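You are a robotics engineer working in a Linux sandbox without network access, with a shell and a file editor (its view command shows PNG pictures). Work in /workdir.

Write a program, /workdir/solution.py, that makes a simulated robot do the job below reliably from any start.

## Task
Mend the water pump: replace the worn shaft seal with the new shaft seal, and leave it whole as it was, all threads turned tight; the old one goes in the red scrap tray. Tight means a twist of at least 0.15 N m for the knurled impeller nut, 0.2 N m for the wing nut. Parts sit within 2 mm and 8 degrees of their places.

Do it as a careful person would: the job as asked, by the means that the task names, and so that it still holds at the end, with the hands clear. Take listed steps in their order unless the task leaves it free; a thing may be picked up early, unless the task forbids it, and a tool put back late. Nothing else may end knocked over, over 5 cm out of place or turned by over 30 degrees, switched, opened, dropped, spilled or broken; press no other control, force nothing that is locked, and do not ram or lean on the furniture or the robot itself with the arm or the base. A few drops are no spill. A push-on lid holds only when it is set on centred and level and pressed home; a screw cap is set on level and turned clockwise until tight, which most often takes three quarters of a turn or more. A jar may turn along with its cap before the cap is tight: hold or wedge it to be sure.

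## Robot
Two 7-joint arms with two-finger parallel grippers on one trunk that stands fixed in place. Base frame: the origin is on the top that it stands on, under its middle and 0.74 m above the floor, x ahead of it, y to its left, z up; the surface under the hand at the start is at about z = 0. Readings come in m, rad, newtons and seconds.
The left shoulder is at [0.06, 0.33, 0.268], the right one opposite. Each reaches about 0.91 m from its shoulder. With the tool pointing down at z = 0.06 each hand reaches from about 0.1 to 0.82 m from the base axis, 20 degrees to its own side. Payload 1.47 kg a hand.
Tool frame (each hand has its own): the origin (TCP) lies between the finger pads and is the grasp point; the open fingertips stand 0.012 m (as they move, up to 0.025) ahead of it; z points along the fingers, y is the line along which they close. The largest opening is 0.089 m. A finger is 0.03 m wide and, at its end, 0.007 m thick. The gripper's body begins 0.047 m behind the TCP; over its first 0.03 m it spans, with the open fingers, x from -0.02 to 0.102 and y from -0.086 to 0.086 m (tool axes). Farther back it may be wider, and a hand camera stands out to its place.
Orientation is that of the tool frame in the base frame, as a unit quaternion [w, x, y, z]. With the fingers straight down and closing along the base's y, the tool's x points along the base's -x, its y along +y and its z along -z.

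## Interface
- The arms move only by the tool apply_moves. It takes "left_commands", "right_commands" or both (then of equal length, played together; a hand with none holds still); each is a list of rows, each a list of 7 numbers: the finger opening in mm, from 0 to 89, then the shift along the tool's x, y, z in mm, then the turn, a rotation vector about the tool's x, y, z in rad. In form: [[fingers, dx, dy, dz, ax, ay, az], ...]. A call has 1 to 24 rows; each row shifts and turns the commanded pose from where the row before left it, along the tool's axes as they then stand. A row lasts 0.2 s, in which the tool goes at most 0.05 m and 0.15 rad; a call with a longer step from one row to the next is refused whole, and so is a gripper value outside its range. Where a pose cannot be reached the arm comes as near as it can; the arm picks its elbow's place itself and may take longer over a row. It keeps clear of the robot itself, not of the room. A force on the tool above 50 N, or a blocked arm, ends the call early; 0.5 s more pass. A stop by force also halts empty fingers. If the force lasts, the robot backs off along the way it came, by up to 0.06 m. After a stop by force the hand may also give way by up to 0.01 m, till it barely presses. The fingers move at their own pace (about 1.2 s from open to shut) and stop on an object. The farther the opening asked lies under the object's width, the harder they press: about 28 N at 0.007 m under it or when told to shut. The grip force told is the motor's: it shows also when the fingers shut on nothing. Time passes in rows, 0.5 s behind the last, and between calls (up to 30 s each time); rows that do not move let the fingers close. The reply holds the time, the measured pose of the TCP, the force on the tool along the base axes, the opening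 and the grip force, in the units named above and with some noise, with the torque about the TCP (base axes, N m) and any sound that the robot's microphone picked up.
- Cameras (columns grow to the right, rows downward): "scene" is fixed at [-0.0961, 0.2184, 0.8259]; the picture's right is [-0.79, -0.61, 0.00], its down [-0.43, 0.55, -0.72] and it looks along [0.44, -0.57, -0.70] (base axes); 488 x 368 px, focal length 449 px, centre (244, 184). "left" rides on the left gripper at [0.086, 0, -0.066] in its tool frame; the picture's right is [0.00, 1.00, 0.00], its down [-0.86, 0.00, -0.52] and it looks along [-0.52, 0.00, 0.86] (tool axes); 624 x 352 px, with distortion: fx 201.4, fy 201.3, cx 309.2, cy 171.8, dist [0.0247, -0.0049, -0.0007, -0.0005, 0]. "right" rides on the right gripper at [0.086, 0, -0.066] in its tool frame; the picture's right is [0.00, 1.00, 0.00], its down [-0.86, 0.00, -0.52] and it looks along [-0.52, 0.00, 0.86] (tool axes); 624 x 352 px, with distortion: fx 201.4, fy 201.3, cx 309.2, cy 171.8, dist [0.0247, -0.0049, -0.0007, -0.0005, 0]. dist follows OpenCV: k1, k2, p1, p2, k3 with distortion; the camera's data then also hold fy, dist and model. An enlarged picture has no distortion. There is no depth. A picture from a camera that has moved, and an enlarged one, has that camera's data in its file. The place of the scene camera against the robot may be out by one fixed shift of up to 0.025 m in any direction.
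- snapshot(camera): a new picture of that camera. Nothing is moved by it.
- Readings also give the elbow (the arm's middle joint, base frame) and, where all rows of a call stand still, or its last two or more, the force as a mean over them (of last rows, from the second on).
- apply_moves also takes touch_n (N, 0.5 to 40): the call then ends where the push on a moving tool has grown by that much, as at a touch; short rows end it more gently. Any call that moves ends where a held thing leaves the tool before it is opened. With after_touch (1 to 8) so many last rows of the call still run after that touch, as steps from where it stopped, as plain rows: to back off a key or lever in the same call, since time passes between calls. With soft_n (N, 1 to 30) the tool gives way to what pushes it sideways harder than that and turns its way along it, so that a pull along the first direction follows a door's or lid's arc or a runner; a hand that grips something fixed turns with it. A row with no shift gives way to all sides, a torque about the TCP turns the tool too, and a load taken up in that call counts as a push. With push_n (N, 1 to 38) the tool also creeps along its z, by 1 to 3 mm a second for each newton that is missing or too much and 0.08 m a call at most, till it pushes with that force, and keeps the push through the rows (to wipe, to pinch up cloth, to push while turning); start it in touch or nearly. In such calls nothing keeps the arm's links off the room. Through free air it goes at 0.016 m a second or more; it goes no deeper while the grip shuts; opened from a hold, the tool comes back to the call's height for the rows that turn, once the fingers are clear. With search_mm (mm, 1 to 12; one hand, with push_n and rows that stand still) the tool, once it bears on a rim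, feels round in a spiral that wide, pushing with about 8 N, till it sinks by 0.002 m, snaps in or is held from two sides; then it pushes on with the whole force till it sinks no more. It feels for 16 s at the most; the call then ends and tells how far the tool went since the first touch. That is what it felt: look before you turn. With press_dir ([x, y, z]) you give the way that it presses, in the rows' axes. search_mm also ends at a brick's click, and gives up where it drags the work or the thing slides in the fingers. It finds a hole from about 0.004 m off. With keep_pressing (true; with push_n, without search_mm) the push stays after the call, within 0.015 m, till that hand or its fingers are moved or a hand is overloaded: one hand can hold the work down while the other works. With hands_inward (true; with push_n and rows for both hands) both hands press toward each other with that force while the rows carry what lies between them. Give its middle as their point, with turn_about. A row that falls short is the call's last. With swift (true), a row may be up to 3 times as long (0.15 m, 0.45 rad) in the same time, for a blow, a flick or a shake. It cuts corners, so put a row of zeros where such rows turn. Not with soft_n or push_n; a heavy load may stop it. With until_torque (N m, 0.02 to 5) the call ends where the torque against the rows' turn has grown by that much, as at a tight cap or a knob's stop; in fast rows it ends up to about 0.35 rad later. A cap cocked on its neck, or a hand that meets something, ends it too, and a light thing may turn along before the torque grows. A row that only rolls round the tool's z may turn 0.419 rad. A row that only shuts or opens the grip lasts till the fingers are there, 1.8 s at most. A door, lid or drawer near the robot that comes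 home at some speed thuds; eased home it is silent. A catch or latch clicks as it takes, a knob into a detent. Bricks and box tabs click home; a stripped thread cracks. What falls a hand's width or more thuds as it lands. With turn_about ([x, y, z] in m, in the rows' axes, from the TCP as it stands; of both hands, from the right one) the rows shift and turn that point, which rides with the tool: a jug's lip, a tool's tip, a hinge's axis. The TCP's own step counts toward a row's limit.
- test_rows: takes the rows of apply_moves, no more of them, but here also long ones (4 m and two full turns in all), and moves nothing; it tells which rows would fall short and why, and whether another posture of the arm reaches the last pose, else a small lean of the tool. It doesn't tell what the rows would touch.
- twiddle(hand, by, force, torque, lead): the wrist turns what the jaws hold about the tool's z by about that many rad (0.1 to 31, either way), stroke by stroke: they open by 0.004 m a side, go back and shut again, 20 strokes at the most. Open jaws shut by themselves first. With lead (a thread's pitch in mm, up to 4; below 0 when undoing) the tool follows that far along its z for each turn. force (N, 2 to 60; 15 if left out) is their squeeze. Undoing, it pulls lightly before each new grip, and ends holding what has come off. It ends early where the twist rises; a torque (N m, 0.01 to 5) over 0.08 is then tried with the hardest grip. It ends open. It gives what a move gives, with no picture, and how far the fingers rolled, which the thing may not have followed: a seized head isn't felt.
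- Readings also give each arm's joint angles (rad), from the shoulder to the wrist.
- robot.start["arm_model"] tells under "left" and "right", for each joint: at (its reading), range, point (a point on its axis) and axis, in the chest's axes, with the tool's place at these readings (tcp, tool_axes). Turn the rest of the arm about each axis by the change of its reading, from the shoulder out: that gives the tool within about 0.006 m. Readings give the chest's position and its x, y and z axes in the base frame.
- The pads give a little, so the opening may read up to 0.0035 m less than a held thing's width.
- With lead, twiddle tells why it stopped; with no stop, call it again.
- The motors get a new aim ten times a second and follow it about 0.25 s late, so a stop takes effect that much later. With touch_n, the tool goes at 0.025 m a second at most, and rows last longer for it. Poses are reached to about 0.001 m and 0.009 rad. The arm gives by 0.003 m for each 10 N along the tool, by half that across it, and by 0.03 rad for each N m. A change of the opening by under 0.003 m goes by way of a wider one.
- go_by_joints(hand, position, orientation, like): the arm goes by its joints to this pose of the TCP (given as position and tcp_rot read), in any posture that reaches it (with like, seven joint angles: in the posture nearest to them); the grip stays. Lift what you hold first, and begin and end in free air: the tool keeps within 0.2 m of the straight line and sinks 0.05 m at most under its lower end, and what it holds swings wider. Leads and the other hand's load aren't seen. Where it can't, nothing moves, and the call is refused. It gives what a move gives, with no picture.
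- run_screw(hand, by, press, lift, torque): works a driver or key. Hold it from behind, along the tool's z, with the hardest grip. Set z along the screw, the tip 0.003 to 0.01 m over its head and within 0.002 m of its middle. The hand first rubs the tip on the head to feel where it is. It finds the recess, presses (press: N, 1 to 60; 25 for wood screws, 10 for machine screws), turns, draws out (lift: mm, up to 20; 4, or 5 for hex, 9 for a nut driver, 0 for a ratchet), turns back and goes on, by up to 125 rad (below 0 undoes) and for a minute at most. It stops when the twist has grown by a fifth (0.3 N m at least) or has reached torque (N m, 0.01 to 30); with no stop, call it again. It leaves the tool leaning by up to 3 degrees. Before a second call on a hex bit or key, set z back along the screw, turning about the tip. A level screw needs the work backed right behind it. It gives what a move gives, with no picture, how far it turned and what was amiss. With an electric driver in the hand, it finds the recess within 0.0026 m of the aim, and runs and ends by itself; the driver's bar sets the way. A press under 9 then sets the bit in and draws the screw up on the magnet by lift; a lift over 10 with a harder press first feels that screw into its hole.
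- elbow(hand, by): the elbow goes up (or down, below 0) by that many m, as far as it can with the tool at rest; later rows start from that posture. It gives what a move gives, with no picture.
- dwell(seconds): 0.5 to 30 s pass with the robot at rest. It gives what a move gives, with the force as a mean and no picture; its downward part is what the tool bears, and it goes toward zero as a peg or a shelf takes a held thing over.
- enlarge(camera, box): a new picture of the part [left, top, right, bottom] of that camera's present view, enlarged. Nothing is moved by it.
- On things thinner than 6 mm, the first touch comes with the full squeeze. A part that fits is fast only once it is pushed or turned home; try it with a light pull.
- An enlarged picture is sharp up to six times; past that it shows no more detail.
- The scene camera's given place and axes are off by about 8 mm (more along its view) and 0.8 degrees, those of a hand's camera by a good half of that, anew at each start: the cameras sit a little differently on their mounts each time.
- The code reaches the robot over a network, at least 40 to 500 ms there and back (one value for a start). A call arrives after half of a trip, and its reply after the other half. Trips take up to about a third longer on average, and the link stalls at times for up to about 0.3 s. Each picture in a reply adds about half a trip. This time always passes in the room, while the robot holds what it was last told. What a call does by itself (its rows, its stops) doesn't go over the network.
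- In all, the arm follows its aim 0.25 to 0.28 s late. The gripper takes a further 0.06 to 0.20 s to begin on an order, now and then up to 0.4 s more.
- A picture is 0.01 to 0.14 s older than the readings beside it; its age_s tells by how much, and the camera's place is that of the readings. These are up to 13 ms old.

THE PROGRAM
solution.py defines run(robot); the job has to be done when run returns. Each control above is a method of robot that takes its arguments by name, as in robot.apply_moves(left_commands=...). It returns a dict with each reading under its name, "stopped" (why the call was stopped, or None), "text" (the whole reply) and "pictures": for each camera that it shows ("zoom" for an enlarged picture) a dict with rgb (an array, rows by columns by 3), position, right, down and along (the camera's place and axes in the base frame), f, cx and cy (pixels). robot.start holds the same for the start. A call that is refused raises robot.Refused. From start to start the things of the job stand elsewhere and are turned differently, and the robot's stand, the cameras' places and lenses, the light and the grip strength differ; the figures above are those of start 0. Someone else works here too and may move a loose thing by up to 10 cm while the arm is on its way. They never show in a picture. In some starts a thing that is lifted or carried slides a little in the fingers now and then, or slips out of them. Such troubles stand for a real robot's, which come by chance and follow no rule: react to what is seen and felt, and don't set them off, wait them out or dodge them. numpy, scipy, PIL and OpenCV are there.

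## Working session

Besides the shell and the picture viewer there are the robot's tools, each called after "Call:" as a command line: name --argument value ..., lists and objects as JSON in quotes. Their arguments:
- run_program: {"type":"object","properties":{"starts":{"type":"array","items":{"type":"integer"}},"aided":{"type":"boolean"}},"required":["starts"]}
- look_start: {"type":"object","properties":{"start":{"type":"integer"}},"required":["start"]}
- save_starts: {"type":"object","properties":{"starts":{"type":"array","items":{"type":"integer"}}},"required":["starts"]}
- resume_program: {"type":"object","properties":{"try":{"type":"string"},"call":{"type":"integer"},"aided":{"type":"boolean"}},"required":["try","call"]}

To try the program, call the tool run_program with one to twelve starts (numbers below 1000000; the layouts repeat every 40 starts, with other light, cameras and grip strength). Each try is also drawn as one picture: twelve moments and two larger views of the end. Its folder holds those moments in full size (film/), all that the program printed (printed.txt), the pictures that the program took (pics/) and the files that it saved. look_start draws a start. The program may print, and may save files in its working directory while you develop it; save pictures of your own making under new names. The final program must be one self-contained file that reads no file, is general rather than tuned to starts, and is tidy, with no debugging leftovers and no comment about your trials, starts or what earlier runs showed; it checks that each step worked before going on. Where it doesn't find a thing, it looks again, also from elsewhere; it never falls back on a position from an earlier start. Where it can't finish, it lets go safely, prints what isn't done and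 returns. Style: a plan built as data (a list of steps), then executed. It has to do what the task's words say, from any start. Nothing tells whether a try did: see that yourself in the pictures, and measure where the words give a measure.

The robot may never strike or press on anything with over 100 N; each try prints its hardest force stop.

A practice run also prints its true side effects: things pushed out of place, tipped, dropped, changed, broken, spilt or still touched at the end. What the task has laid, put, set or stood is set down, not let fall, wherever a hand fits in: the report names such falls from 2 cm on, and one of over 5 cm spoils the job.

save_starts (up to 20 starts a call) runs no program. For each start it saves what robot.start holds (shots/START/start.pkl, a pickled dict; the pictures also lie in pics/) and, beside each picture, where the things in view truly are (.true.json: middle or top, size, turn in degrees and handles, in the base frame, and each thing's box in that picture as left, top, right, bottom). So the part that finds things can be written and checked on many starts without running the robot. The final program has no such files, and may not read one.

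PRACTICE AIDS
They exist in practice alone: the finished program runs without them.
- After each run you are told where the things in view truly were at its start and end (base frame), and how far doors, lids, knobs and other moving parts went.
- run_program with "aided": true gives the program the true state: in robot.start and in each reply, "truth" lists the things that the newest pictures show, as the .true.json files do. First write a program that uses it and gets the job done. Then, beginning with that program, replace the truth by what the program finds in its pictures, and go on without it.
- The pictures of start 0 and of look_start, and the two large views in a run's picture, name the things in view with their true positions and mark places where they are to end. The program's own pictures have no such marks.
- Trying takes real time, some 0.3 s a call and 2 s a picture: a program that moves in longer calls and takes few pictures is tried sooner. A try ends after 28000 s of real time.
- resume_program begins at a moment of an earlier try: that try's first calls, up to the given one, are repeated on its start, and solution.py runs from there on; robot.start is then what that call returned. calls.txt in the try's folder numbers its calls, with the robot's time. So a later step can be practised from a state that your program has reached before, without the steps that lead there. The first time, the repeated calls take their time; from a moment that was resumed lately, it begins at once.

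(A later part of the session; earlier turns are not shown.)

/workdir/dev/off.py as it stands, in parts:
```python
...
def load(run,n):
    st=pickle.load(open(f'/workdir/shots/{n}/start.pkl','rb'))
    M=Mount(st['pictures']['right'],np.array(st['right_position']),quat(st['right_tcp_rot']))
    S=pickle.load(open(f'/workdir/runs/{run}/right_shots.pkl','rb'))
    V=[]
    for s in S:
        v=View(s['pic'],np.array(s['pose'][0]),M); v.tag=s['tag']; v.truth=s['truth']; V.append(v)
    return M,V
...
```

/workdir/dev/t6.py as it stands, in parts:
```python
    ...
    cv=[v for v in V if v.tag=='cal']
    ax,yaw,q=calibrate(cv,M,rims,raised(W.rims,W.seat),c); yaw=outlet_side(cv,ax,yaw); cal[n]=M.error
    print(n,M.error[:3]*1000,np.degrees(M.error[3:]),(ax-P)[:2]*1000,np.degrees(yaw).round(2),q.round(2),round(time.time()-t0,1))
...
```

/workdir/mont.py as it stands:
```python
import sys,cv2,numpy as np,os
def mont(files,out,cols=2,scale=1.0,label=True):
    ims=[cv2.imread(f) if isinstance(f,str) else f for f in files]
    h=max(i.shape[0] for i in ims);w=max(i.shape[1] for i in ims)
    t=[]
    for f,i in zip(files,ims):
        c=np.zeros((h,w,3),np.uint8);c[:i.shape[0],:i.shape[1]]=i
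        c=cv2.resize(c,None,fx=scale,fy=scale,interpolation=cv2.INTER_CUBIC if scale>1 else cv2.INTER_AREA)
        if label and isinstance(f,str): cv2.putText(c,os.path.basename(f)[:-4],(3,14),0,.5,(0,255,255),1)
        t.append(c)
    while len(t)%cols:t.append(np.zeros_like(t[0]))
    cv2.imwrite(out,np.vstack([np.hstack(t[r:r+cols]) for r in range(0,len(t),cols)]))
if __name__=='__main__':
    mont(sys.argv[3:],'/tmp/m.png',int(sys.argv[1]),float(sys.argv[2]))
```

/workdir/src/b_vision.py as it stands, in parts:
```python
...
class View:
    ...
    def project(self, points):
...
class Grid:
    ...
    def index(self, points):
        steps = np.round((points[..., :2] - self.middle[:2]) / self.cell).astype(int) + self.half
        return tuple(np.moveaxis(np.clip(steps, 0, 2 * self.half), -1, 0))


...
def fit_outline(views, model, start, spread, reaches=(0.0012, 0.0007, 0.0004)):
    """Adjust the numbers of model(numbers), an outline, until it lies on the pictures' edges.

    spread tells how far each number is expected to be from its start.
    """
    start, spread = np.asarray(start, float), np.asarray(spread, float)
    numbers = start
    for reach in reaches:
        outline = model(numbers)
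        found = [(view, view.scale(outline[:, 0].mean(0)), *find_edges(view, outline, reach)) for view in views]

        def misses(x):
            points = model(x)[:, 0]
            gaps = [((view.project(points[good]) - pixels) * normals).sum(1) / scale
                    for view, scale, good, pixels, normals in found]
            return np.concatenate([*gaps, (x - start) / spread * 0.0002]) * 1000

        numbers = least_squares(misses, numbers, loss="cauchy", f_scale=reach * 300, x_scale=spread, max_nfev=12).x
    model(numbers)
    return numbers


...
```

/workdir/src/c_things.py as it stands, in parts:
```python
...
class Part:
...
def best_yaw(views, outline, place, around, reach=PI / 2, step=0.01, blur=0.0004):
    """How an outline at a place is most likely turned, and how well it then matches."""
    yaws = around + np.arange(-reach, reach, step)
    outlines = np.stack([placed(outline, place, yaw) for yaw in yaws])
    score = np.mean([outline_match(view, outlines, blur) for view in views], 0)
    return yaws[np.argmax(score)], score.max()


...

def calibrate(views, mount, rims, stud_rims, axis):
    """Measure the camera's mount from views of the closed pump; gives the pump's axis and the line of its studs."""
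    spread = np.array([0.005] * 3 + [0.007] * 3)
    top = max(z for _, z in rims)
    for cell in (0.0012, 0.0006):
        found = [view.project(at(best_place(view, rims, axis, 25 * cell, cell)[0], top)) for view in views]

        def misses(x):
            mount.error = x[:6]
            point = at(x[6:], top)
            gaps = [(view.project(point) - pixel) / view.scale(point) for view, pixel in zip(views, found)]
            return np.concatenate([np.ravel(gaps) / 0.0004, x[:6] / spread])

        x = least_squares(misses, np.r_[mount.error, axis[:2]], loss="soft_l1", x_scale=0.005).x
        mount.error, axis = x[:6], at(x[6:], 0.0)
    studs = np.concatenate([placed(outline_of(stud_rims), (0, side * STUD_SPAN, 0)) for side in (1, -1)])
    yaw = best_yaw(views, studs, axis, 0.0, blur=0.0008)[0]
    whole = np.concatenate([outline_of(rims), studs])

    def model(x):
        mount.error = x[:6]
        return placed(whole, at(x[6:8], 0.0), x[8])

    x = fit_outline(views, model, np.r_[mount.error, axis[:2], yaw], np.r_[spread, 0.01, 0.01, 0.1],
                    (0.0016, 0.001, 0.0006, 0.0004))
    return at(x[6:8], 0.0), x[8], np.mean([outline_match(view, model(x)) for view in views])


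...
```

```bash
cd /workdir && for f in e7 e8 e9 e10 e11 e12; do echo "#### $f"; cat dev/$f.py; done; cat dev/t2.py
```

```text
#### e7
START=3
def run(robot):
    A=Arm(robot); A.gap=30; V=1
    P=np.array([0.203,-0.07,0])
    A.zoom(at(A.p,0.01),0.03,'wing'); A.tr('wing','body')
    A.move(at(A.p,0.19))
    A.move(at(P,0.19),-PI,gap=60); A.fine(at(P,0.165)); A.zoom(at(P,0.13),0.05,'precover'); A.tr('cover')
    A.fine(at(P,0.143)); A.grip(0); A.log('cover')
    A.move(at(P,0.15),step=0.002,touch_n=10,rest=3); A.log('lifted')
    A.move(at(P,0.195),rest=3); A.log('lifted'); A.snap('coverheld'); A.tr('cover')
    szoom(robot,at(P,0.125),0.06,'coverup')
    spot=P+[-0.03,0.27,0]
    put(A,spot,0.143-0.096,-PI/2,clear=0.195,opening=55)
    view(A,at(spot,0.02),0.18,0.06,'cover'); A.tr('cover')
    view(A,at(P,0.104),0.18,0.05,'open')
    szoom(robot,at(P,0.1),0.05,'open')
    A.move(at(P,0.17),outward(P,2.6),gap=34); A.zoom(at(P,0.104),0.035,'open2'); A.tr('impeller','seal')
    A.fine(at(P,0.131)); A.grip(0); A.log('knurl')
    n=unscrew(A,P,0.131,5.2,32,0.001,5.2,V)
    A.zoom(A.p+[0,0,-0.025],0.025,'held'); A.tr('impeller','seal')
    spot=P+[0.08,0.2,0]
    put(A,spot,0.027,outward(spot),opening=34)
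    A.zoom(at(spot,0.01),0.025,'knurl'); A.tr('knurl')
    A.move(at(A.p,0.18))
    view(A,at(P,0.104),0.17,0.04,'imp'); A.tr('impeller','seal')
    szoom(robot,at(P,0.1),0.04,'imp')
    A.move(at(P,0.17),-PI/2,gap=80); A.zoom(at(P,0.1),0.035,'imp2')
    A.fine(at(P,0.0975+tip(0.064))); A.grip(0); A.log('imp')
    A.move(at(P,0.13),step=0.002,touch_n=10,rest=3); A.log('lifted')
    A.move(at(P,0.165),rest=3); A.log('lifted'); A.zoom(A.p-[0,0,0.02],0.04,'impheld'); A.tr('impeller','seal')
    szoom(robot,at(P,0.12),0.045,'impup')
    spot=P+[0.09,0.29,0]
    put(A,spot,0.0975+tip(0.064)-0.088,outward(spot),opening=80)
    view(A,at(spot,0.01),0.10,0.04,'impdown'); A.tr('impeller')
    A.move(at(A.p,0.18))
    view(A,at(P,0.09),0.17,0.04,'seal'); A.tr('seal')
    szoom(robot,at(P,0.1),0.04,'seal')
    A.move(at(P,0.15),-PI,gap=36); A.zoom(at(P,0.09),0.03,'seal2')
#### e8
START=3
def where(A,name):
    for t in A.truth or []:
        if name in t['name']: return np.array(t['centre'])
def run(robot):
    A=Arm(robot); A.gap=34
    P=np.array([0.203,-0.069,0])
    A.zoom(at(P,0.09),0.03,'seal'); A.tr('seal','body')
    zs=0.078+tip(0.025)
    A.fine(at(P,0.125),gap=34); A.log('above')
    A.move(at(P,zs),step=0.005,touch_n=5); A.log('down'); A.grip(0); A.log('seal')
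    A.zoom(at(P,0.088),0.025,'sealgrip')
    for k in range(1,9):
        A.move(at(P,zs+0.002*k),rest=2); A.log('pull')
    A.move(at(P,0.175),rest=2); A.log('up'); A.zoom(A.p-[0,0,0.02],0.025,'held'); A.tr('seal','body')
    spot=np.array([0.278,-0.27,0])
    put(A,spot,zs-0.076+0.004,outward(spot),clear=0.175,opening=36)
    A.zoom(at(spot,0.01),0.06,'tray'); A.tr('seal')
    N=np.array([0.263,-0.172,0])
    A.move(at(A.p,0.12)); A.move(at(N,0.12),outward(N),gap=40); A.zoom(at(N,0.01),0.04,'new'); A.tr('seal')
    szoom(robot,at(N,0.01),0.03,'new')
    A.move(at(N,0.06)); A.zoom(at(N,0.01),0.02,'new2')
    A.fine(at(N,0.04)); A.move(at(N,0.002+tip(0.025))); A.grip(0); A.log('new')
    A.move(at(N,0.175)); A.zoom(A.p-[0,0,0.02],0.025,'newheld'); A.tr('seal')
    A.move(at(P,0.175),outward(P)); A.fine(at(P,0.147)); A.zoom(A.p-[0,0,0.025],0.025,'newover'); A.tr('seal')
    A.move(at(P,0.1),step=0.004,touch_n=3); A.log('touch'); A.zoom(A.p-[0,0,0.025],0.025,'newtouch'); A.tr('seal')
    A.play(A.here(8),push_n=12,search_mm=3); A.log('search'); say(A.r['text']); A.zoom(A.p-[0,0,0.025],0.025,'newin'); A.tr('seal','body')
    A.play(A.here(8),push_n=25); A.log('push'); A.zoom(A.p-[0,0,0.025],0.025,'newin'); A.tr('seal','body')
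    A.grip(34); A.move(at(P,0.15)); A.zoom(at(P,0.09),0.03,'seal3'); A.tr('seal','body')
    # impeller
    I=np.array([0.297,0.221,0])
    A.move(at(P,0.18)); A.move(at(I,0.18),outward(I)); A.move(at(I,0.08),gap=36); A.zoom(at(I,0.01),0.04,'imp'); A.tr('impeller')
    A.fine(at(I,0.05)); A.move(at(I,0.0335)); A.grip(0); A.log('imp')
    A.move(at(I,0.175)); A.move(at(P,0.175),-PI/2); A.fine(at(P,0.152)); A.zoom(A.p-[0,0,0.025],0.04,'impover'); A.tr('impeller')
    A.move(at(P,0.118),step=0.004,touch_n=3); A.log('touch'); A.zoom(A.p-[0,0,0.025],0.04,'imptouch'); A.tr('impeller')
    A.play(A.here(8),push_n=10,search_mm=3); A.log('search'); say(A.r['text']); A.zoom(A.p-[0,0,0.025],0.04,'impin'); A.tr('impeller','body')
    A.grip(34); A.move(at(P,0.15)); A.zoom(at(P,0.09),0.04,'imp3'); A.tr('impeller','body')
#### e9
START=3
def where(A,name,near):
    c=[np.array(t['centre']) for t in A.truth or [] if name in t['name']]
    return min(c,key=lambda q:np.linalg.norm(q[:2]-np.array(near)[:2]))
def full(A): say('\n'.join(l for l in A.r['text'].split('\n') if not l.startswith(('left','chest','right_elbow','right_joint'))))
def run(robot):
    A=Arm(robot); A.gap=34
    P=np.array([0.203,-0.069,0])
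    K=np.array([0.283,0.129,0])
    A.move(at(P,0.17)); A.move(at(K,0.17),outward(K)); A.move(at(K,0.06),gap=34); A.zoom(at(K,0.01),0.02,'knurl'); A.tr('knurl')
    K=where(A,'knurl',K)
    A.fine(at(K,0.045)); A.move(at(K,0.028)); A.grip(0); A.log('knurl')
    A.move(at(K,0.165)); A.move(at(P,0.165),outward(P,-2.6)); A.fine(at(P,0.148)); A.zoom(A.p-[0,0,0.02],0.02,'over'); A.tr('knurl'); A.log('over')
    A.move(at(P,0.125),step=0.004,touch_n=3); A.log('touch'); A.zoom(A.p-[0,0,0.02],0.02,'touch'); A.tr('knurl')
    A.play(A.here(8),push_n=6,search_mm=3); A.log('search'); full(A); A.zoom(A.p-[0,0,0.02],0.02,'search'); A.tr('knurl')
    total=0
    for i in range(11):
        z0=A.pose()[0][2]; y0=A.split(*A.pose())[0]
        ok=A.play(A.roll(-5.2,dz=-0.0008),push_n=4,until_torque=0.12); A.log('turn%d'%i)
        A.zoom(A.p-[0,0,0.02],0.02,'turn%d'%i) if i in(0,1,3) or not ok else None; A.tr('knurl')
        if not ok:
            full(A)
            A.play(A.here(3)); A.log('rest')
            for q in (0.1,0.1,0.1):
                A.play(A.roll(-0.3,step=0.03),until_torque=q); A.log('tight'); full(A)
                A.play(A.here(3)); A.log('rest')
                if abs(A.r['right_torque'][2])>0.22: break
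            break
        w=A.here(1,32)+A.roll(5.2); A.play(w); A.log('  back')
        g=at(P,A.pose()[0][2]); A.play([(32,A.p+g-A.pose()[0],orient(A.yaw))]+A.here(1,0,at=(A.p+g-A.pose()[0],orient(A.yaw)))); A.p=g; A.log('  grip')
    A.grip(34); A.move(at(P,0.16)); A.zoom(at(P,0.11),0.03,'done'); A.tr('knurl','body','impeller')
#### e10
START=3
def where(A,name,near):
    c=[t for t in A.truth or [] if name in t['name']]
    t=min(c,key=lambda t:np.linalg.norm(np.array(t['centre'])[:2]-np.array(near)[:2]))
    return np.array(t['centre']),np.radians(t['yaw'])
def regrip(A,g,opening):
    q=A.p+g-A.pose()[0]; R=orient(A.yaw)
    A.play([(opening,q,R),(0,q,R)]); A.gap=0; A.p=g; A.log('  grip')
def curve(A,n,step,limit):
    for k in range(n):
        A.play(A.roll(-step)); T=[A.r['right_torque'][2]]
        for j in range(2):
            A.play(A.here(1)); T.append(A.r['right_torque'][2])
        A.log('T%.2f'%np.mean(T)); 
        if abs(np.mean(T))>limit: break
def run(robot):
    A=Arm(robot); A.gap=34
    P=np.array([0.203,-0.069,0])
    K=np.array([0.283,0.129,0])
    A.move(at(P,0.17)); A.move(at(K,0.17),outward(K)); A.move(at(K,0.06),gap=34); A.zoom(at(K,0.01),0.02,'knurl'); A.tr('knurl')
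    K=where(A,'knurl',K)[0]
    A.fine(at(K,0.045)); A.move(at(K,0.028)); A.grip(0); A.log('knurl')
    A.move(at(K,0.165)); A.move(at(P,0.165),outward(P,-2.6)); A.fine(at(P,0.148))
    A.move(at(P,0.125),step=0.004,touch_n=3); A.log('touch')
    for i in range(10):
        ok=A.play(A.roll(-5.2,dz=-0.0008),push_n=3,until_torque=0.12); A.log('turn%d'%i)
        if not ok:
            A.play(A.here(1)); A.log('rest'); A.zoom(A.p-[0,0,0.02],0.02,'stop'); A.tr('knurl','impeller')
            curve(A,8,0.06,0.6); A.zoom(A.p-[0,0,0.02],0.02,'stop'); A.tr('knurl','impeller','body')
            break
        A.play(A.here(1,32)+A.roll(5.2)); regrip(A,at(P,max(0.132,0.1375-0.00083*(i+1))),32)
    A.grip(34); A.move(at(P,0.17)); A.zoom(at(P,0.11),0.03,'done'); A.tr('knurl','body','impeller')
    C=np.array([0.174,0.201,0])
    A.move(at(C,0.17),-PI/2,gap=56); A.move(at(C,0.09)); A.zoom(at(C,0.02),0.05,'cover'); C,y=where(A,'cover',C); A.tr('pump cover')
    A.fine(at(C,0.07),y-PI/2); A.move(at(C,0.047)); A.grip(0); A.log('cover')
    A.move(at(C,0.195)); A.move(at(P,0.195),-PI); A.fine(at(P,0.175)); A.zoom(A.p-[0,0,0.03],0.05,'over'); A.tr('pump cover')
    A.move(at(P,0.14),step=0.004,touch_n=4); A.log('touch'); A.zoom(A.p-[0,0,0.03],0.05,'touch'); A.tr('pump cover')
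    A.play(A.here(8),push_n=10,search_mm=3); A.log('search'); A.zoom(A.p-[0,0,0.03],0.05,'in'); A.tr('pump cover','body')
    A.grip(56); A.move(at(P,0.18))
    for W,s in(((0.218,0.094),1),((0.153,0.1),-1)):
        S=P+[0,0.062*s,0]
        A.move(at(W,0.18),gap=30); A.move(at(W,0.07)); A.zoom(at(W,0.01),0.025,'wing'); W,y=where(A,'wing',W); A.tr('wing')
        y+=np.radians(41); o=outward(W); y=o+(y-o+PI/2)%PI-PI/2
        A.fine(at(W,0.06),y); A.move(at(W,0.0355)); A.grip(0); A.log('wing')
        A.move(at(W,0.18)); A.move(at(S,0.18),outward(S,-1.6)); A.fine(at(S,0.163)); A.zoom(A.p-[0,0,0.025],0.025,'over'); A.tr('wing')
        A.move(at(S,0.145),step=0.004,touch_n=2.5); A.log('touch')
        if s>0: A.play(A.here(8),push_n=5,search_mm=3); A.log('search')
        A.zoom(A.p-[0,0,0.025],0.025,'on'); A.tr('wing')
        for i in range(16):
            ok=A.play(A.roll(-PI,dz=-0.0005),push_n=3,until_torque=0.15); A.log('turn%d'%i)
            if not ok:
                A.play(A.here(1)); A.log('rest'); A.zoom(A.p-[0,0,0.02],0.02,'stop'); A.tr('wing')
                curve(A,12,0.05,0.35 if s>0 else 1.5); A.zoom(A.p-[0,0,0.02],0.02,'stop'); A.tr('wing','body')
                break
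            A.play(A.here(1,42)+A.roll(PI)); regrip(A,at(S,0.1515-0.0005*(i+1)),42)
        A.grip(30); A.move(at(S,0.18)); A.zoom(at(S,0.12),0.03,'done'); A.tr('wing','body','pump cover')
#### e11
START=3
def where(A,name,near):
    c=[t for t in A.truth or [] if name in t['name']]
    t=min(c,key=lambda t:np.linalg.norm(np.array(t['centre'])[:2]-np.array(near)[:2]))
    return np.array(t['centre']),np.radians(t['yaw'])
def regrip(A,g,opening):
    q=A.p+g-A.pose()[0]; R=orient(A.yaw)
    A.play([(opening,q,R),(0,q,R)]); A.gap=0; A.p=g; A.log('  grip')
def curve(A,n,step,limit):
    for k in range(n):
        A.play(A.roll(-step)); T=[A.r['right_torque'][2]]
        for j in range(2):
            A.play(A.here(1)); T.append(A.r['right_torque'][2])
        A.log('T%.2f'%np.mean(T)); 
        if abs(np.mean(T))>limit: break
def run(robot):
    A=Arm(robot); A.gap=34
    P=np.array([0.203,-0.069,0])
    K=np.array([0.283,0.129,0])
    A.move(at(P,0.17)); A.move(at(K,0.17),outward(K)); A.move(at(K,0.06),gap=34); A.zoom(at(K,0.01),0.02,'knurl'); A.tr('knurl')
    K=where(A,'knurl',K)[0]
    A.fine(at(K,0.045)); A.move(at(K,0.028)); A.grip(0); A.log('knurl')
    A.move(at(K,0.165)); A.move(at(P,0.165),outward(P,-2.6)); A.fine(at(P,0.148))
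    A.move(at(P,0.125),step=0.004,touch_n=3); A.log('touch')
    for i in range(10):
        ok=A.play(A.roll(-5.2,dz=-0.0008),push_n=3,until_torque=0.12); A.log('turn%d'%i)
        if not ok:
            A.play(A.here(1)); A.log('rest'); A.zoom(A.p-[0,0,0.02],0.02,'stop'); A.tr('knurl','impeller')
            for q in (0.15,0.2,0.25,0.25,0.3,0.35,0.4,0.5,0.7):
                y0=A.split(*A.pose())[0]
                A.play(A.roll(-0.48,step=0.04),until_torque=q); A.log('q%.2f'%q); say('     turned',round(np.degrees(y0-A.split(*A.pose())[0]),1),A.r['right_torque'])
                A.zoom(A.p-[0,0,0.02],0.02,'stop'); A.tr('impeller nut')
                A.grip(30); A.play(A.roll(y0-A.yaw) if y0>A.yaw else []); regrip(A,at(P,0.131),30)
            A.tr('impeller','body')
            break
        A.play(A.here(1,32)+A.roll(5.2)); regrip(A,at(P,max(0.132,0.1375-0.00083*(i+1))),32)
    A.grip(34); A.move(at(P,0.17)); A.zoom(at(P,0.11),0.03,'done'); A.tr('knurl','body','impeller')
#### e12
def run(robot):
    global START
    START=which(robot)
    L=Arm(robot,'left'); p=L.p.copy(); n=int(np.ceil(np.linalg.norm(np.array([0.32,0.48,0.42])-p)/0.048))
    L.play([(89,p+(np.array([0.32,0.48,0.42])-p)*k/n,L.R) for k in range(1,n+1)]); L.log('left')
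    A=Arm(robot); A.gap=89
    T=np.array([0.30,-0.15,0.35])
    A.posture(T,azimuth(T)); A.play(A.here(1)); A.log('first'); A.snap('wide')
    b=[t for t in A.truth if t['name']=='pump cover'][0]; P=at(b['centre'],0)
    for d in((0.08,0.22),(-0.04,0.15),(0.08,-0.2)):
        A.move(at(P[:2]+d,0.33),-PI,rest=1); A.log('wide'); A.snap('wide')
    A.move(at(P,0.26),outward(P,-1.8),gap=60,rest=1); A.zoom(at(P,0.12),0.06,'cal')
    A.move(at(P,0.18),outward(P,-1.8),rest=1); A.zoom(at(P,0.12),0.055,'cal'); szoom(robot,at(P,0.26),0.12,'a')
    A.move(at(P,0.18),outward(P),rest=1); A.zoom(at(P,0.12),0.055,'cal'); szoom(robot,at(P,0.26),0.12,'b')
    A.move(at(P,0.18),outward(P,1.8),rest=1); A.zoom(at(P,0.12),0.055,'cal'); szoom(robot,at(P,0.26),0.12,'c')
    A.move(at(P,0.26),outward(P,1.8),rest=1); A.zoom(at(P,0.12),0.06,'cal')
    for s in(1,-1):
        S=P+[0,0.062*s,0]
        A.move(at(S,0.175),outward(S,0.6*s),gap=42,rest=1); A.zoom(at(S,0.12),0.025,'stud'); A.log('stud')
    A.play(A.here(1,0)); A.log('shut'); A.zoom(A.p,0.03,'shut')
    A.move(at(S,0.2),gap=89)
    for name in('new shaft seal','scrap tray'):
        q=[t for t in A.shots[0]['truth']+A.shots[3]['truth'] if t['name']==name]
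        if not q: continue
        q=np.array(q[0]['centre']); d=(q-SH)[:2]; r=np.linalg.norm(d); g=SH[:2]+d/r*max(r,0.2)
        A.move(at(g,0.2),outward(g),rest=1); A.zoom(q,0.05 if 'seal' in name else 0.09,name.split()[0]); A.snap('near')
exec(open('/workdir/dev/off.py').read())
cal0=pickle.load(open('/tmp/cal.pkl','rb'))
ims=[];out={};G=[];prof=[]
for n in SET:
    M,V=load(f'019_start{n}',n); P=np.array(true(V[0],'pump cover')[0]['centre']); P[2]=0
    cal=[v for v in V if v.tag in('cal','stud')]
    def model(x):
        M.error=x[:6]
        o=[outline_of([(x[9],.136),(x[10],.136),(x[11],x[12])])]
        for s in(1,-1): o+=[ring(x[13],.119,(0,.062*s)),ring(x[14],.119,(0,.062*s),48),ring(x[15],.119,(0,.062*s),48)]
        return placed(np.concatenate(o),at(x[6:8],0),x[8])
    x=fit_outline(cal,model,np.r_[cal0[n][:8],0,.0148,.0198,.0445,.111,.0066,.0033,.0022],[.004]*3+[.007]*3+[.01]*2+[.1]+[.0005]*3+[.002]+[.0003]*3,reaches=(.0015,.001,.0007,.0004,.0004))
    print(n,x[:3]*1000,np.degrees(x[3:6]),(x[6:8]-P[:2])*1000,np.degrees(x[8]).round(2),x[9:]*1000)
    out[n]=x;G.append(x[9:])
    for v,s in zip(cal[-2:],(1,-1)):
        c=placed(np.array([0,.062*s,0]),at(x[6:8],0),x[8])
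        u=np.arange(-.02,.02,.0001); z=np.arange(.135,.107,-.0001)
        d=heading(np.radians(131)); nrm=heading(np.radians(41)); side=np.sign((v.camera()[0]-c)@nrm)
        pts=c+side*nrm*.0015+u[None,:,None]*d+z[:,None,None]*np.array([0,0,1])
        if n in(0,4,17,31,34,36): ims.append(v.sample(v.project(pts))[...,::-1])
print(np.median(G,0)*1000)
pickle.dump(out,open('/tmp/cal2.pkl','wb'))
for im in ims:
    for k in range(0,400,50): im[:,k]=im[:,k]*0.6+np.array([0,0,100])
    for k in range(0,280,50): im[k]=im[k]*0.6+np.array([0,0,100])
sheet(ims,4)
```

```bash
cd /workdir && cat shots/0/pics/000_scene.true.json 2>/dev/null | head -c 3500; echo; ls runs; python3 - <<'E'
import pickle
st=pickle.load(open('shots/0/start.pkl','rb'))
print(st.keys()); print(st['arm_model']['right']); print({k:v for k,v in st['pictures']['right'].items() if k!='rgb'})
E
```

```text
{"time_s": 0.0, "things": [{"name": "new shaft seal", "centre": [0.199, -0.372, 0.006], "size": [0.025, 0.025, 0.012], "yaw": 88.0, "tilt": 0, "foot_top_z": [0.0, 0.012], "box": [304, 243, 315, 255]}, {"name": "brass impeller", "centre": [0.253, -0.12, 0.096], "size": [0.066, 0.066, 0.016], "yaw": -90.0, "tilt": 0, "foot_top_z": [0.088, 0.104]}, {"name": "pump cover", "centre": [0.253, -0.12, 0.116], "size": [0.143, 0.09, 0.04], "yaw": -90.0, "tilt": 0, "foot_top_z": [0.096, 0.136], "box": [191, 262, 244, 314]}, {"name": "knurled impeller nut", "centre": [0.253, -0.12, 0.11], "size": [0.022, 0.022, 0.012], "yaw": -90.0, "tilt": 0, "foot_top_z": [0.104, 0.116], "box": [213, 278, 223, 284]}, {"name": "wing nut", "centre": [0.253, -0.058, 0.12], "size": [0.027, 0.024, 0.02], "yaw": -90.0, "tilt": 0, "foot_top_z": [0.11, 0.13], "box": [192, 294, 200, 312]}, {"name": "wing nut", "centre": [0.253, -0.182, 0.12],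 "size": [0.027, 0.024, 0.02], "yaw": -90.0, "tilt": 0, "foot_top_z": [0.11, 0.13], "box": [235, 252, 243, 267]}, {"name": "red scrap tray", "top": [0.328, -0.32, 0.004], "size": [0.1, 0.08], "yaw": -90.0}, {"name": "leaflet", "centre": [0.552, -0.036, 0.133], "size": [0.42, 0.193, 0.265], "yaw": -78.0, "tilt": 0, "foot_top_z": [0.0, 0.265], "box": [0, 122, 182, 366]}, {"name": "water pump body", "centre": [0.258, -0.12, 0.06], "size": [0.143, 0.139, 0.119], "yaw": -90.0, "tilt": 0, "foot_top_z": [0.0, 0.119], "box": [177, 260, 264, 355]}, {"name": "creased slot liner", "centre": [0.337, -0.542, 0.039], "size": [0.02, 0.014, 0.05], "yaw": -90.0, "tilt": 0, "foot_top_z": [0.014, 0.064], "box": [297, 166, 305, 184]}, {"name": "creased slot liner", "centre": [0.291, -0.542, 0.039], "size": [0.02, 0.014, 0.05], "yaw": -90.0, "tilt": 0, "foot_top_z": [0.014, 0.064]}, {"name": "creased slot liner", "centre": [0.337, -0.598, 0.039], "size": [0.02, 0.014, 0.05], "yaw": -90.0, "tilt": 0, "foot_top_z": [0.014, 0.064], "box": [309, 155, 317, 173]}, {"name": "creased slot liner", "centre": [0.245, -0.542, 0.039], "size": [0.02, 0.014, 0.05], "yaw": -90.0, "tilt": 0, "foot_top_z": [0.014, 0.064]}, {"name": "creased slot liner", "centre": [0.291, -0.598, 0.039], "size": [0.02, 0.014, 0.05], "yaw": -90.0, "tilt": 0, "foot_top_z": [0.014, 0.064]}, {"name": "scrap tray", "centre": [0.328, -0.32, 0.016], "size": [0.11, 0.09, 0.032], "yaw": -90.0, "tilt": 0, "foot_top_z": [0.0, 0.032], "box": [223, 208, 280, 260]}, {"name": "creased slot liner", "centre": [0.245, -0.598, 0.039], "size": [0.02, 0.014, 0.05], "yaw": -90.0, "tilt": 0, "foot_top_z": [0.014, 0.064]}]}
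002_start1
004_start1
005_start1
006_start1
007_start1
008_start1
009_start0
009_start6
009_start7
009_start9
010_start6
011_start3
012_start3
012_start7
012_start8
012_start9
013_start3
014_start3
015_start3
016_start3
017_start3
018_start3
019_start0
019_start13
019_start15
019_start17
019_start22
019_start27
019_start31
019_start34
019_start36
019_start38
019_start4
019_start6
dict_keys(['stopped', 'text', 't', 'left_position', 'left_tcp_rot', 'left_force', 'left_torque', 'left_finger_gap', 'left_grasp_force', 'left_joint angles', 'left_elbow', 'right_position', 'right_tcp_rot', 'right_force', 'right_torque', 'right_finger_gap', 'right_grasp_force', 'right_joint angles', 'right_elbow', 'chest position', 'chest axes', 'pictures', 'arm_model'])
{'at': [-1.18246, -0.46897, 0.6182, 1.8504, 0.26669, 1.67866, 2.55377], 'range': [[-3.05433, 3.05433], [-2.02458, 2.05949], [-3.05433, 3.05433], [-0.05236, 3.15905], [-3.05433, 3.05433], [-1.65806, 3.10669], [-3.05433, 3.05433]], 'point': [[0.06, -0.33, 0.0], [0.06, -0.33, 0.0], [0.0099, -0.2074, 0.2614], [0.0525, -0.2312, 0.2807], [0.3404, -0.3986, 0.392], [0.3404, -0.3986, 0.392], [0.4037, -0.4407, 0.295]], 'axis': [[0.0, 0.0, 1.0], [0.9256, 0.3786, 0.0], [-0.1711, 0.4183, 0.892], [0.5586, 0.787, -0.2619], [0.8273, -0.5513, 0.1079], [0.5545, 0.8322, 0.0001], [0.0003, 0.0, -1.0]], 'slides': [False, False, False, False, False, False, False], 'tcp': [0.4038, -0.4407, 0.1452], 'tool_axes': [[-1.0, 0.0, -0.0003], [0.0, 1.0, 0.0], [0.0003, 0.0, -1.0]]}
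{'position': array([ 0.3178, -0.4415,  0.479 ]), 'right': array([5.e-04, 1.e+00, 2.e-04]), 'down': array([ 8.559e-01, -5.000e-04,  5.172e-01]), 'along': array([ 5.172e-01, -1.000e-04, -8.559e-01]), 'f': 201.4, 'cx': 309.2, 'cy': 171.8, 'fy': 201.3, 'dist': array([ 0.0247, -0.0049, -0.0007, -0.0005,  0.    ]), 'model': 'radial', 'age_s': 0.037}
```

View /workdir/start0/pics/000_scene.png

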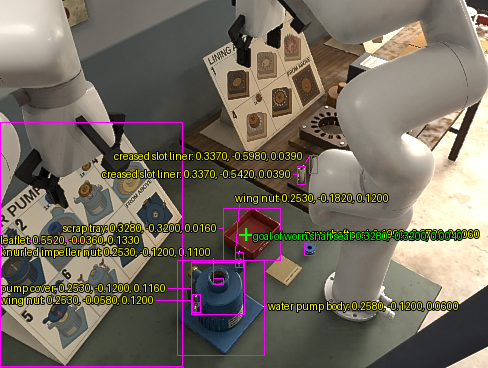

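```bash
cd /workdir && python3 - <<'E'
import re
p='src/b_vision.py'; s=open(p).read()
old=s[s.index("        def misses(x):\n            points = model(x)"):s.index("    model(numbers)\n    return numbers")]
new='''        def misses(x):
            points = model(x)[:, 0]
            gaps = np.concatenate([((view.project(points[good]) - pixels) * normals).sum(1) / scale
                                   for view, scale, good, pixels, normals in found]) / (0.3 * reach)
            return np.r_[0.4 * np.sign(gaps) * np.sqrt(np.log1p(gaps ** 2)), (x - start) / spread]

        numbers = least_squares(misses, numbers, x_scale=spread, max_nfev=15).x
'''
s=s.replace(old,new); open(p,'w').write(s)
p='src/c_things.py'; s=open(p).read()
s=s.replace('def calibrate(views, mount, rims, stud_rims, axis):','def calibrate(views, more, mount, rims, stud_rims, axis):')
s=s.replace("    yaw = best_yaw(views, studs, axis, 0.0, blur=0.0008)[0]\n","    yaw = best_yaw(views, studs, axis, 0.0, blur=0.0008)[0]\n    views = views + more\n")
open(p,'w').write(s)
s=open('dev/t6.py').read()
s=s.replace("calibrate(cv,M,","calibrate(cv,[v for v in V if v.tag=='stud'],M,")
open('dev/t6.py','w').write(s)
E
python3 dev/t6.py 2>&1 | grep -v "seal cand\|tray"; cat runs/01[3-8]_start3/log.txt runs/019*/log.txt | sed 's/.*J3 [-0-9.]* //' | cut -c1-140 | grep -v TRUE | sed 's/[0-9.]\+/N/g' | sort | uniq -c | sort -rn | head -30
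```

```text
0 [ 6.89 -6.09 -2.97] [ 0.15  0.09 -0.43] [0.05 0.12] 0.07 0.57 5.1
     wing (array([-0.24, -0.02]), np.float64(130.1))     wing (array([-0.06, -0.22]), np.float64(130.1))
4 [ 1.05  1.78 -2.9 ] [-0.03  0.34 -0.39] [0.01 0.1 ] 0.06 0.57 3.6
     wing (array([-0.14, -0.02]), np.float64(130.7))     wing (array([ 0.04, -0.63]), np.float64(130.1))
6 [-5.48 -1.06  1.44] [-0.2  -0.59  0.13] [-0.12 -0.11] 0.03 0.45 3.0
     wing (array([-0.37,  0.13]), np.float64(130.7))     wing (array([-0.26, -0.25]), np.float64(130.1))
13 [-1.5  -0.7  -0.68] [ 0.06 -0.26 -0.04] [-0.09 -0.03] 0.17 0.57 2.4
     wing (array([-0.28,  0.04]), np.float64(130.1))     wing (array([ 0.06, -0.1 ]), np.float64(130.1))
15 [ 10.73   0.59 -10.16] [ 0.39 -0.02 -0.39] [ 0.01 -0.13] 0.01 0.57 2.2
     wing (array([-0.01,  0.  ]), np.float64(130.1))     wing (array([ 0.04, -0.3 ]), np.float64(130.1))
17 [ 2.32 -1.59 -0.24] [ 0.64 -0.13 -0.6 ] [0.25 0.28] 0.48 0.52 2.0
     wing (array([-0.36,  0.33]), np.float64(130.7))     wing (array([-0.17, -0.63]), np.float64(130.1))
22 [-1.86 -5.18  1.79] [ 0.45 -0.23  0.03] [0.04 0.07] 0.28 0.59 2.0
     wing (array([-0.31, -0.04]), np.float64(130.7))     wing (array([ 0.34, -0.34]), np.float64(130.1))
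27 [-2.61 -5.21  7.43] [ 0.15  0.05 -0.23] [ 0.06 -0.24] 0.17 0.57 2.3
     wing (array([-0.02, -0.19]), np.float64(130.1))     wing (array([ 0.39, -0.52]), np.float64(130.1))
31 [-3.34 -9.3   1.69] [ 0.05 -0.45  0.04] [0.   0.07] 0.04 0.5 2.5
     wing (array([-0.07,  0.08]), np.float64(130.7))     wing (array([ 0.02, -0.04]), np.float64(129.5))
34 [ 1.45 -1.63  1.55] [-0.1   0.03 -0.21] [-0.04 -0.06] -0.15 0.57 2.1
     wing (array([ 0.06, -0.11]), np.float64(130.1))     wing (array([-0.26, -0.53]), np.float64(130.1))
36 [-1.09 -4.72 -1.76] [-0.09  0.12 -0.4 ] [ 0.08 -0.02] 0.48 0.56 2.8
     wing (array([-0.6, -0.2]), np.float64(130.1))     wing (array([ 0.12, -0.46]), np.float64(130.7))
38 [ 6.8  -0.08 -2.79] [ 0.47 -0.01  0.48] [ 0.09 -0.  ] 0.14 0.59 3.1
     wing (array([-0.16,  0.09]), np.float64(130.1))     wing (array([0.03, 0.06]), np.float64(130.1))
    296 
     12 stopped in row N (right hand): the force on the tool changed by as much as was asked; the commanded pose now lies on the row's line, as far 
     10 stopped in row N (right hand): the torque grew by the amount asked; the commanded pose is now the measured one
      7 t: N
      7 right_position: [N, -N, N]
      7 right_grasp_force: N
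      7 right_finger_gap: N
      7 right joints allow a turn about the tool's z of: [N, -N]
      3 stopped in row N (right hand): it sank and bears again, or is held from two sides; the commanded pose is now the measured one
      3 right_tcp_rot: [N, N, N, N]
      3      turned N [N, N, -N]
      2 the right tool went since the first touch: [N, -N, -N]
      2 the right tool went since the first touch: [-N, -N, -N] | stopped in row N (right hand): it sank and bears again, or is held 
      2 right_torque: [N, -N, -N]
      2 right_torque: [-N, -N, N]
      2 right_mean force: [N, N, N]
      2 right_force: [N, N, N]
      2 right_force: [-N, -N, N]
      2 right_elbow: [N, -N, N]
      2 left_tcp_rot: [N, N, N, N]
      2 left_position: [N, N, N]
      2 left_joint angles: [N, -N, -N, N, -N, N, -N]
      2 left_grasp_force: N
      2 left_finger_gap: N
      2 left_elbow: [-N, N, N]
      2 chest position: [-N, -N, N]
      2 chest axes: [[N, N, N], [N, N, N], [N, N, N]]
      2      turned N [N, -N, N]
      2      turned N [-N, -N, N]
      1 the right tool went since the first touch: [N, -N, -N] | stopped in row N (right hand): it sank and bears again, or is held from
```

```bash
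cd /workdir && grep -h "shut" runs/019*/log.txt | cut -c1-140; ls runs/017_start3 | head -30; head -20 runs/017_start3/calls.txt; grep -h -i "left the tool\|out of reach\|passed its" -r runs/*/log.txt runs/*/printed.txt | cut -c1-330 | sort | uniq | head -8
```

```text
shut     t36.9 p[252.7, -181.9, 175.1] e[-0.3, 0.1, 0.1] y-108.1 F[0.0, 0.0, 0.0] Tz0.01 w0.2 g22 J3 -0.37 
shut     t46.7 p[253.9, -181.5, 174.9] e[0.9, 0.5, -0.1] y-108.2 F[-0.2, 0.0, 0.2] Tz-0.01 w0.0 g23 J3 -0.38 
shut     t41.8 p[252.0, -181.3, 175.0] e[-1.0, 0.7, 0.0] y-108.2 F[0.1, -0.2, 0.0] Tz0.0 w0.0 g17 J3 -0.37 
shut     t36.7 p[252.2, -232.6, 174.2] e[-0.8, -0.6, -0.8] y-118.7 F[-0.3, -0.1, 0.2] Tz-0.05 w0.1 g18 J3 -0.44 
shut     t40.2 p[202.9, -181.9, 175.5] e[-0.1, 0.1, 0.5] y-99.7 F[0.1, 0.1, 0.0] Tz-0.02 w0.1 g15 J3 -0.40 
shut     t38.0 p[201.3, -133.2, 172.6] e[-1.7, -1.2, -2.4] y-91.3 F[0.1, -0.2, -0.1] Tz0.0 w0.0 g21 J3 -0.34 
shut     t35.1 p[252.8, -281.1, 175.4] e[-0.2, 0.9, 0.4] y-131.5 F[-0.1, -0.2, 0.0] Tz0.02 w0.0 g22 J3 -0.48 
shut     t41.2 p[203.3, -132.3, 176.8] e[0.3, -0.3, 1.8] y-91.3 F[-0.2, -0.1, 0.0] Tz0.0 w0.0 g23 J3 -0.33 
shut     t43.2 p[203.9, -131.6, 174.9] e[0.9, 0.4, -0.1] y-91.3 F[0.1, -0.0, -0.2] Tz-0.01 w0.0 g15 J3 -0.35 
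shut     t44.4 p[203.9, -181.5, 174.8] e[0.9, 0.5, -0.2] y-99.6 F[-0.0, 0.1, -0.1] Tz0.01 w0.0 g20 J3 -0.40 
shut     t42.1 p[205.2, -132.0, 175.7] e[2.2, 0.0, 0.7] y-91.3 F[-0.0, 0.0, -0.2] Tz0.03 w0.0 g23 J3 -0.34 
shut     t34.3 p[254.1, -381.4, 174.8] e[1.1, 0.6, -0.2] y-160.7 F[0.1, 0.1, -0.0] Tz0.0 w0.0 g21 J3 -0.62 
calls.txt
film
film.png
log.txt
pics
printed.txt
r01_knurl.png
r02_stop.png
r03_stop.png
r04_done.png
r05_cover.png
r06_over.png
r07_touch.png
r08_in.png
r09_wing.png
r10_over.png
r11_on.png
r12_stop.png
r13_stop.png
r14_done.png
r15_wing.png
r16_over.png
r17_on.png
r18_stop.png
r19_stop.png
r20_done.png
right_shots.pkl
solution.py
1 3.4 s apply_moves
2 7.0 s go_by_joints
3 9.7 s apply_moves
4 10.6 s apply_moves
5 11.5 s apply_moves
6 12.4 s apply_moves
7 14.0 s apply_moves
8 16.9 s apply_moves
9 18.5 s apply_moves
10 21.9 s apply_moves
11 23.8 s apply_moves
12 26.4 s apply_moves
13 30.3 s apply_moves
14 32.1 s apply_moves
15 34.9 s apply_moves
16 36.4 s apply_moves
17 40.0 s apply_moves
18 41.9 s apply_moves
19 44.6 s apply_moves
20 46.1 s apply_moves
SHORT    t618.3 p[203.2, -61.7, 136.0] e[0.0, 0.0, 0.0] y4.2 F[6.6, 14.6, 8.4] Tz0.06 w21.9 g28 J3 1.09 right hand out of reach, approached as far as the arm can: row 2 (row 2: joint 2, 7 at its end (1 is at the shoulder); short by 0.0 m and 0.332 rad) |
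imp      t393.6 p[203.3, -69.4, 122.4] e[0.0, 0.0, 0.0] y-90.0 F[-0.4, -1.6, 8.0] Tz-0.02 w21.8 g20 J3 -0.05 stopped in row 1 (right hand): the held thing left the tool; the commanded pose is now the measured one
lifted   t190.6 p[203.4, -68.6, 187.4] e[0.0, 0.0, 0.0] y-180.1 F[-1.6, -1.4, -0.0] Tz0.01 w0.0 g23 J3 0.45 stops so far: 3, the hardest at 50 N | stopped in row 4 (right hand): the held thing left the tool; the commanded pose is now the measured one
low      t171.3 p[205.9, -107.2, 151.1] e[0.0, 0.0, 0.0] y-35.8 F[-1.9, -5.8, 1.3] Tz0.03 w0.1 g19 J3 -0.08 stops so far: 1, the hardest at 50 N | stopped in row 3 (right hand): the force on the tool passed its limit at 50 N (the readings are from after the 
low      t242.9 p[210.4, -32.2, 166.3] e[0.0, 0.0, 0.0] y-61.9 F[-2.0, -0.9, 1.1] Tz0.03 w3.1 g24 J3 0.08 stops so far: 2, the hardest at 52 N | stopped in row 3 (right hand): the force on the tool passed its limit at 50 N (the readings are from after the 
low      t255.7 p[209.2, -34.1, 169.9] e[0.0, 0.0, 0.0] y-62.2 F[-0.3, 0.0, 2.3] Tz-0.01 w2.9 g26 J3 0.09 stops so far: 2, the hardest at 52 N | stopped in row 2 (right hand): the force on the tool passed its limit at 50 N (the readings are from after the 
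low      t262.0 p[228.1, 107.1, 139.7] e[0.0, 0.0, 0.0] y-110.9 F[0.5, 0.3, 1.2] Tz-0.01 w3.2 g25 J3 0.27 stops so far: 1, the hardest at 50 N | stopped in row 3 (right hand): the force on the tool passed its limit at 50 N (the readings are from after the 
mv 10.1 [ 280. -100.  190.] err [-0.3  0.3 19.6] [0. 0. 0.] [-0.64 -1.31  1.    2.47  0.96  1.69  3.06] right hand out of reach, approached as far as the arm can: row 1 (row 1: the arm would meet the robot's body; short by 0.01 m and 0.0 rad)
```

```bash
cd /workdir && ls runs/002_start1 runs/004_start1 runs/005_start1 | head -80; grep -h "changed by as much" -r runs/*/log.txt runs/*/printed.txt | head -2 | cut -c1-420; grep -h "joints allow" -r runs/*/log.txt | head -3
```

```text
runs/002_start1:
pics

runs/004_start1:
calls.txt
film
film.png
pics
printed.txt
solution.py

runs/005_start1:
calls.txt
film
film.png
pics
printed.txt
r01_cal.png
r02_cal.png
r03_cal.png
r04_cal.png
r05_cal.png
r06_cal.png
r07_nut.png
r08_nut.png
right_shots.pkl
s_nut.png
solution.py
down     t122.6 p[154.8, 100.1, 34.1] e[0.0, 0.0, 0.0] y-102.5 F[0.1, -0.3, 0.7] Tz0.04 w3.2 g25 J3 0.46 stopped in row 5 (right hand): the force on the tool changed by as much as was asked; the commanded pose now lies on the row's line, as far along as t
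down     t172.4 p[205.8, -107.7, 151.4] e[0.0, 0.0, 0.0] y-35.6 F[-0.4, -0.7, 0.0] Tz0.03 w0.1 g19 J3 -0.08 stops so far: 1, the hardest at 50 N | stopped in row 2 (right hand): the force on the tool changed by as much as was asked; the commanded pose now li
right joints allow a turn about the tool's z of: [3.84, -3.84]
right joints allow a turn about the tool's z of: [4.363, -3.316]
right joints allow a turn about the tool's z of: [6.283, -1.222]
```

```bash
cd /workdir && ls runs/004_start1/pics; cat runs/004_start1/solution.py | tail -25
```

```text
000_left.json
000_left.png
000_right.json
000_right.png
000_scene.json
000_scene.png
001_zoom.json
001_zoom.png
002_zoom.json
002_zoom.png
003_zoom.json
003_zoom.png
004_zoom.json
004_zoom.png
005_zoom.json
005_zoom.png
009_zoom.json
009_zoom.png
011_zoom.json
011_zoom.png
012_zoom.json
012_zoom.png
    n=int(max(np.ceil(np.linalg.norm(np.array(p)-p0)/0.04),np.ceil(np.linalg.norm(dv)/0.14),1))
    rows=[];Rc=R0
    for i in range(n):
        rows.append([gap,*(Rc.inv().apply((np.array(p)-p0)/n)*1000),*(dv/n)])
        Rc=Rc*Rot.from_rotvec(dv/n)
    for i in range(0,n,24):
        r=robot.apply_moves(**{h+'_commands':rows[i:i+24]})
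    print(r['text']); print(list(r['pictures']))
    return r

def run(robot):
    print(os.getcwd(), os.listdir('.'), sys.version, __file__)
    print([a for a in dir(robot) if not a.startswith('_')])
    r=robot.start
    print(r.get('truth'))
    for b in ([30,130,170,260],[130,130,270,260],[60,240,200,368],[160,220,300,350],[260,220,400,360]):
        z=robot.enlarge(camera='scene', box=b)
    print(z['text'], {k:(v if k!='rgb' else v.shape) for k,v in z['pictures']['zoom'].items()})
    r=move(robot,r,'left',[0.36,0.2,0.36],down(0))
    r=move(robot,r,'right',[0.25,-0.07,0.25],down(0))
    z=robot.enlarge(camera='right', box=[210,40,410,200])
    print(z['text'], {k:(v if k!='rgb' else v.shape) for k,v in z['pictures']['zoom'].items()})
    r=move(robot,r,'right',[0.203,-0.07,0.18],down(0))
    z=robot.enlarge(camera='right', box=[160,60,460,300])
    z=robot.enlarge(camera='right', box=[380,100,480,200])
```

```bash
cd /workdir && python3 mont.py 2 1 runs/004_start1/pics/001_zoom.png runs/004_start1/pics/002_zoom.png runs/004_start1/pics/003_zoom.png runs/004_start1/pics/004_zoom.png; head -c 1800 runs/004_start1/printed.txt | tail -c 200; grep -n "^t:" -B2 -A3 runs/004_start1/printed.txt | head -30 | cut -c1-250
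```

```text
: [0.02, 0.014, 0.05], 'yaw': -90.0, 'tilt': 0, 'foot_top_z': [0.014, 0.064]}, {'name': 'water pump body', 'centre': [0.208, -0.07, 0.06], 'size': [0.143, 0.139, 0.119], 'yaw': -90.0, 'tilt': 0, 'foot3-[{'name': 'new shaft seal', 'centre': [0.303, -0.021, 0.006], 'size': [0.025, 0.025, 0.012], 'yaw': -75.0, 'tilt': 0, 'foot_top_z': [0.0, 0.012]}, {'name': 'pump cover', 'centre': [0.203, -0.07, 0.116], 'size': [0.143, 0.09, 0.04], 'yaw': -90.0, 't
4-2.63 times; it has an f, cx and cy of its own {'position': array([0.1059, 0.6267, 0.3445]), 'right': array([-0.948 , -0.3184,  0.    ]), 'down': array([-0.0589,  0.1753, -0.9827]), 'along': array([ 0.3129, -0.9316, -0.1849]), 'f': 1267.0, 'cx': 17.
5:t: 4.6
6-left_position: [0.3616, 0.1989, 0.3594]
7-left_tcp_rot: [0.0, 0.0, 1.0, 0.0]
8-left_force: [-0.1, 0.2, 0.1]
--
24-chest axes: [[1.0, 0.0, 0.0], [0.0, 1.0, 0.0], [0.0, 0.0, 1.0]]
25-[]
26:t: 6.7
27-left_position: [0.3617, 0.1988, 0.3594]
28-left_tcp_rot: [0.0, 0.0, 1.0, 0.0]
29-left_force: [-0.3, 0.0, 0.8]
--
46-[]
47-2.21 times; it has an f, cx and cy of its own {'position': array([ 0.1629, -0.073 ,  0.3144]), 'right': array([-0.001 ,  1.    , -0.0012]), 'down': array([0.8559, 0.0014, 0.5171]), 'along': array([ 5.171e-01, -6.000e-04, -8.559e-01]), 'f': 444.7, 
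48:t: 8.5
49-left_position: [0.3618, 0.1978, 0.3596]
50-left_tcp_rot: [0.0, 0.0, 1.0, 0.0]
51-left_force: [0.7, 0.1, 0.4]
```

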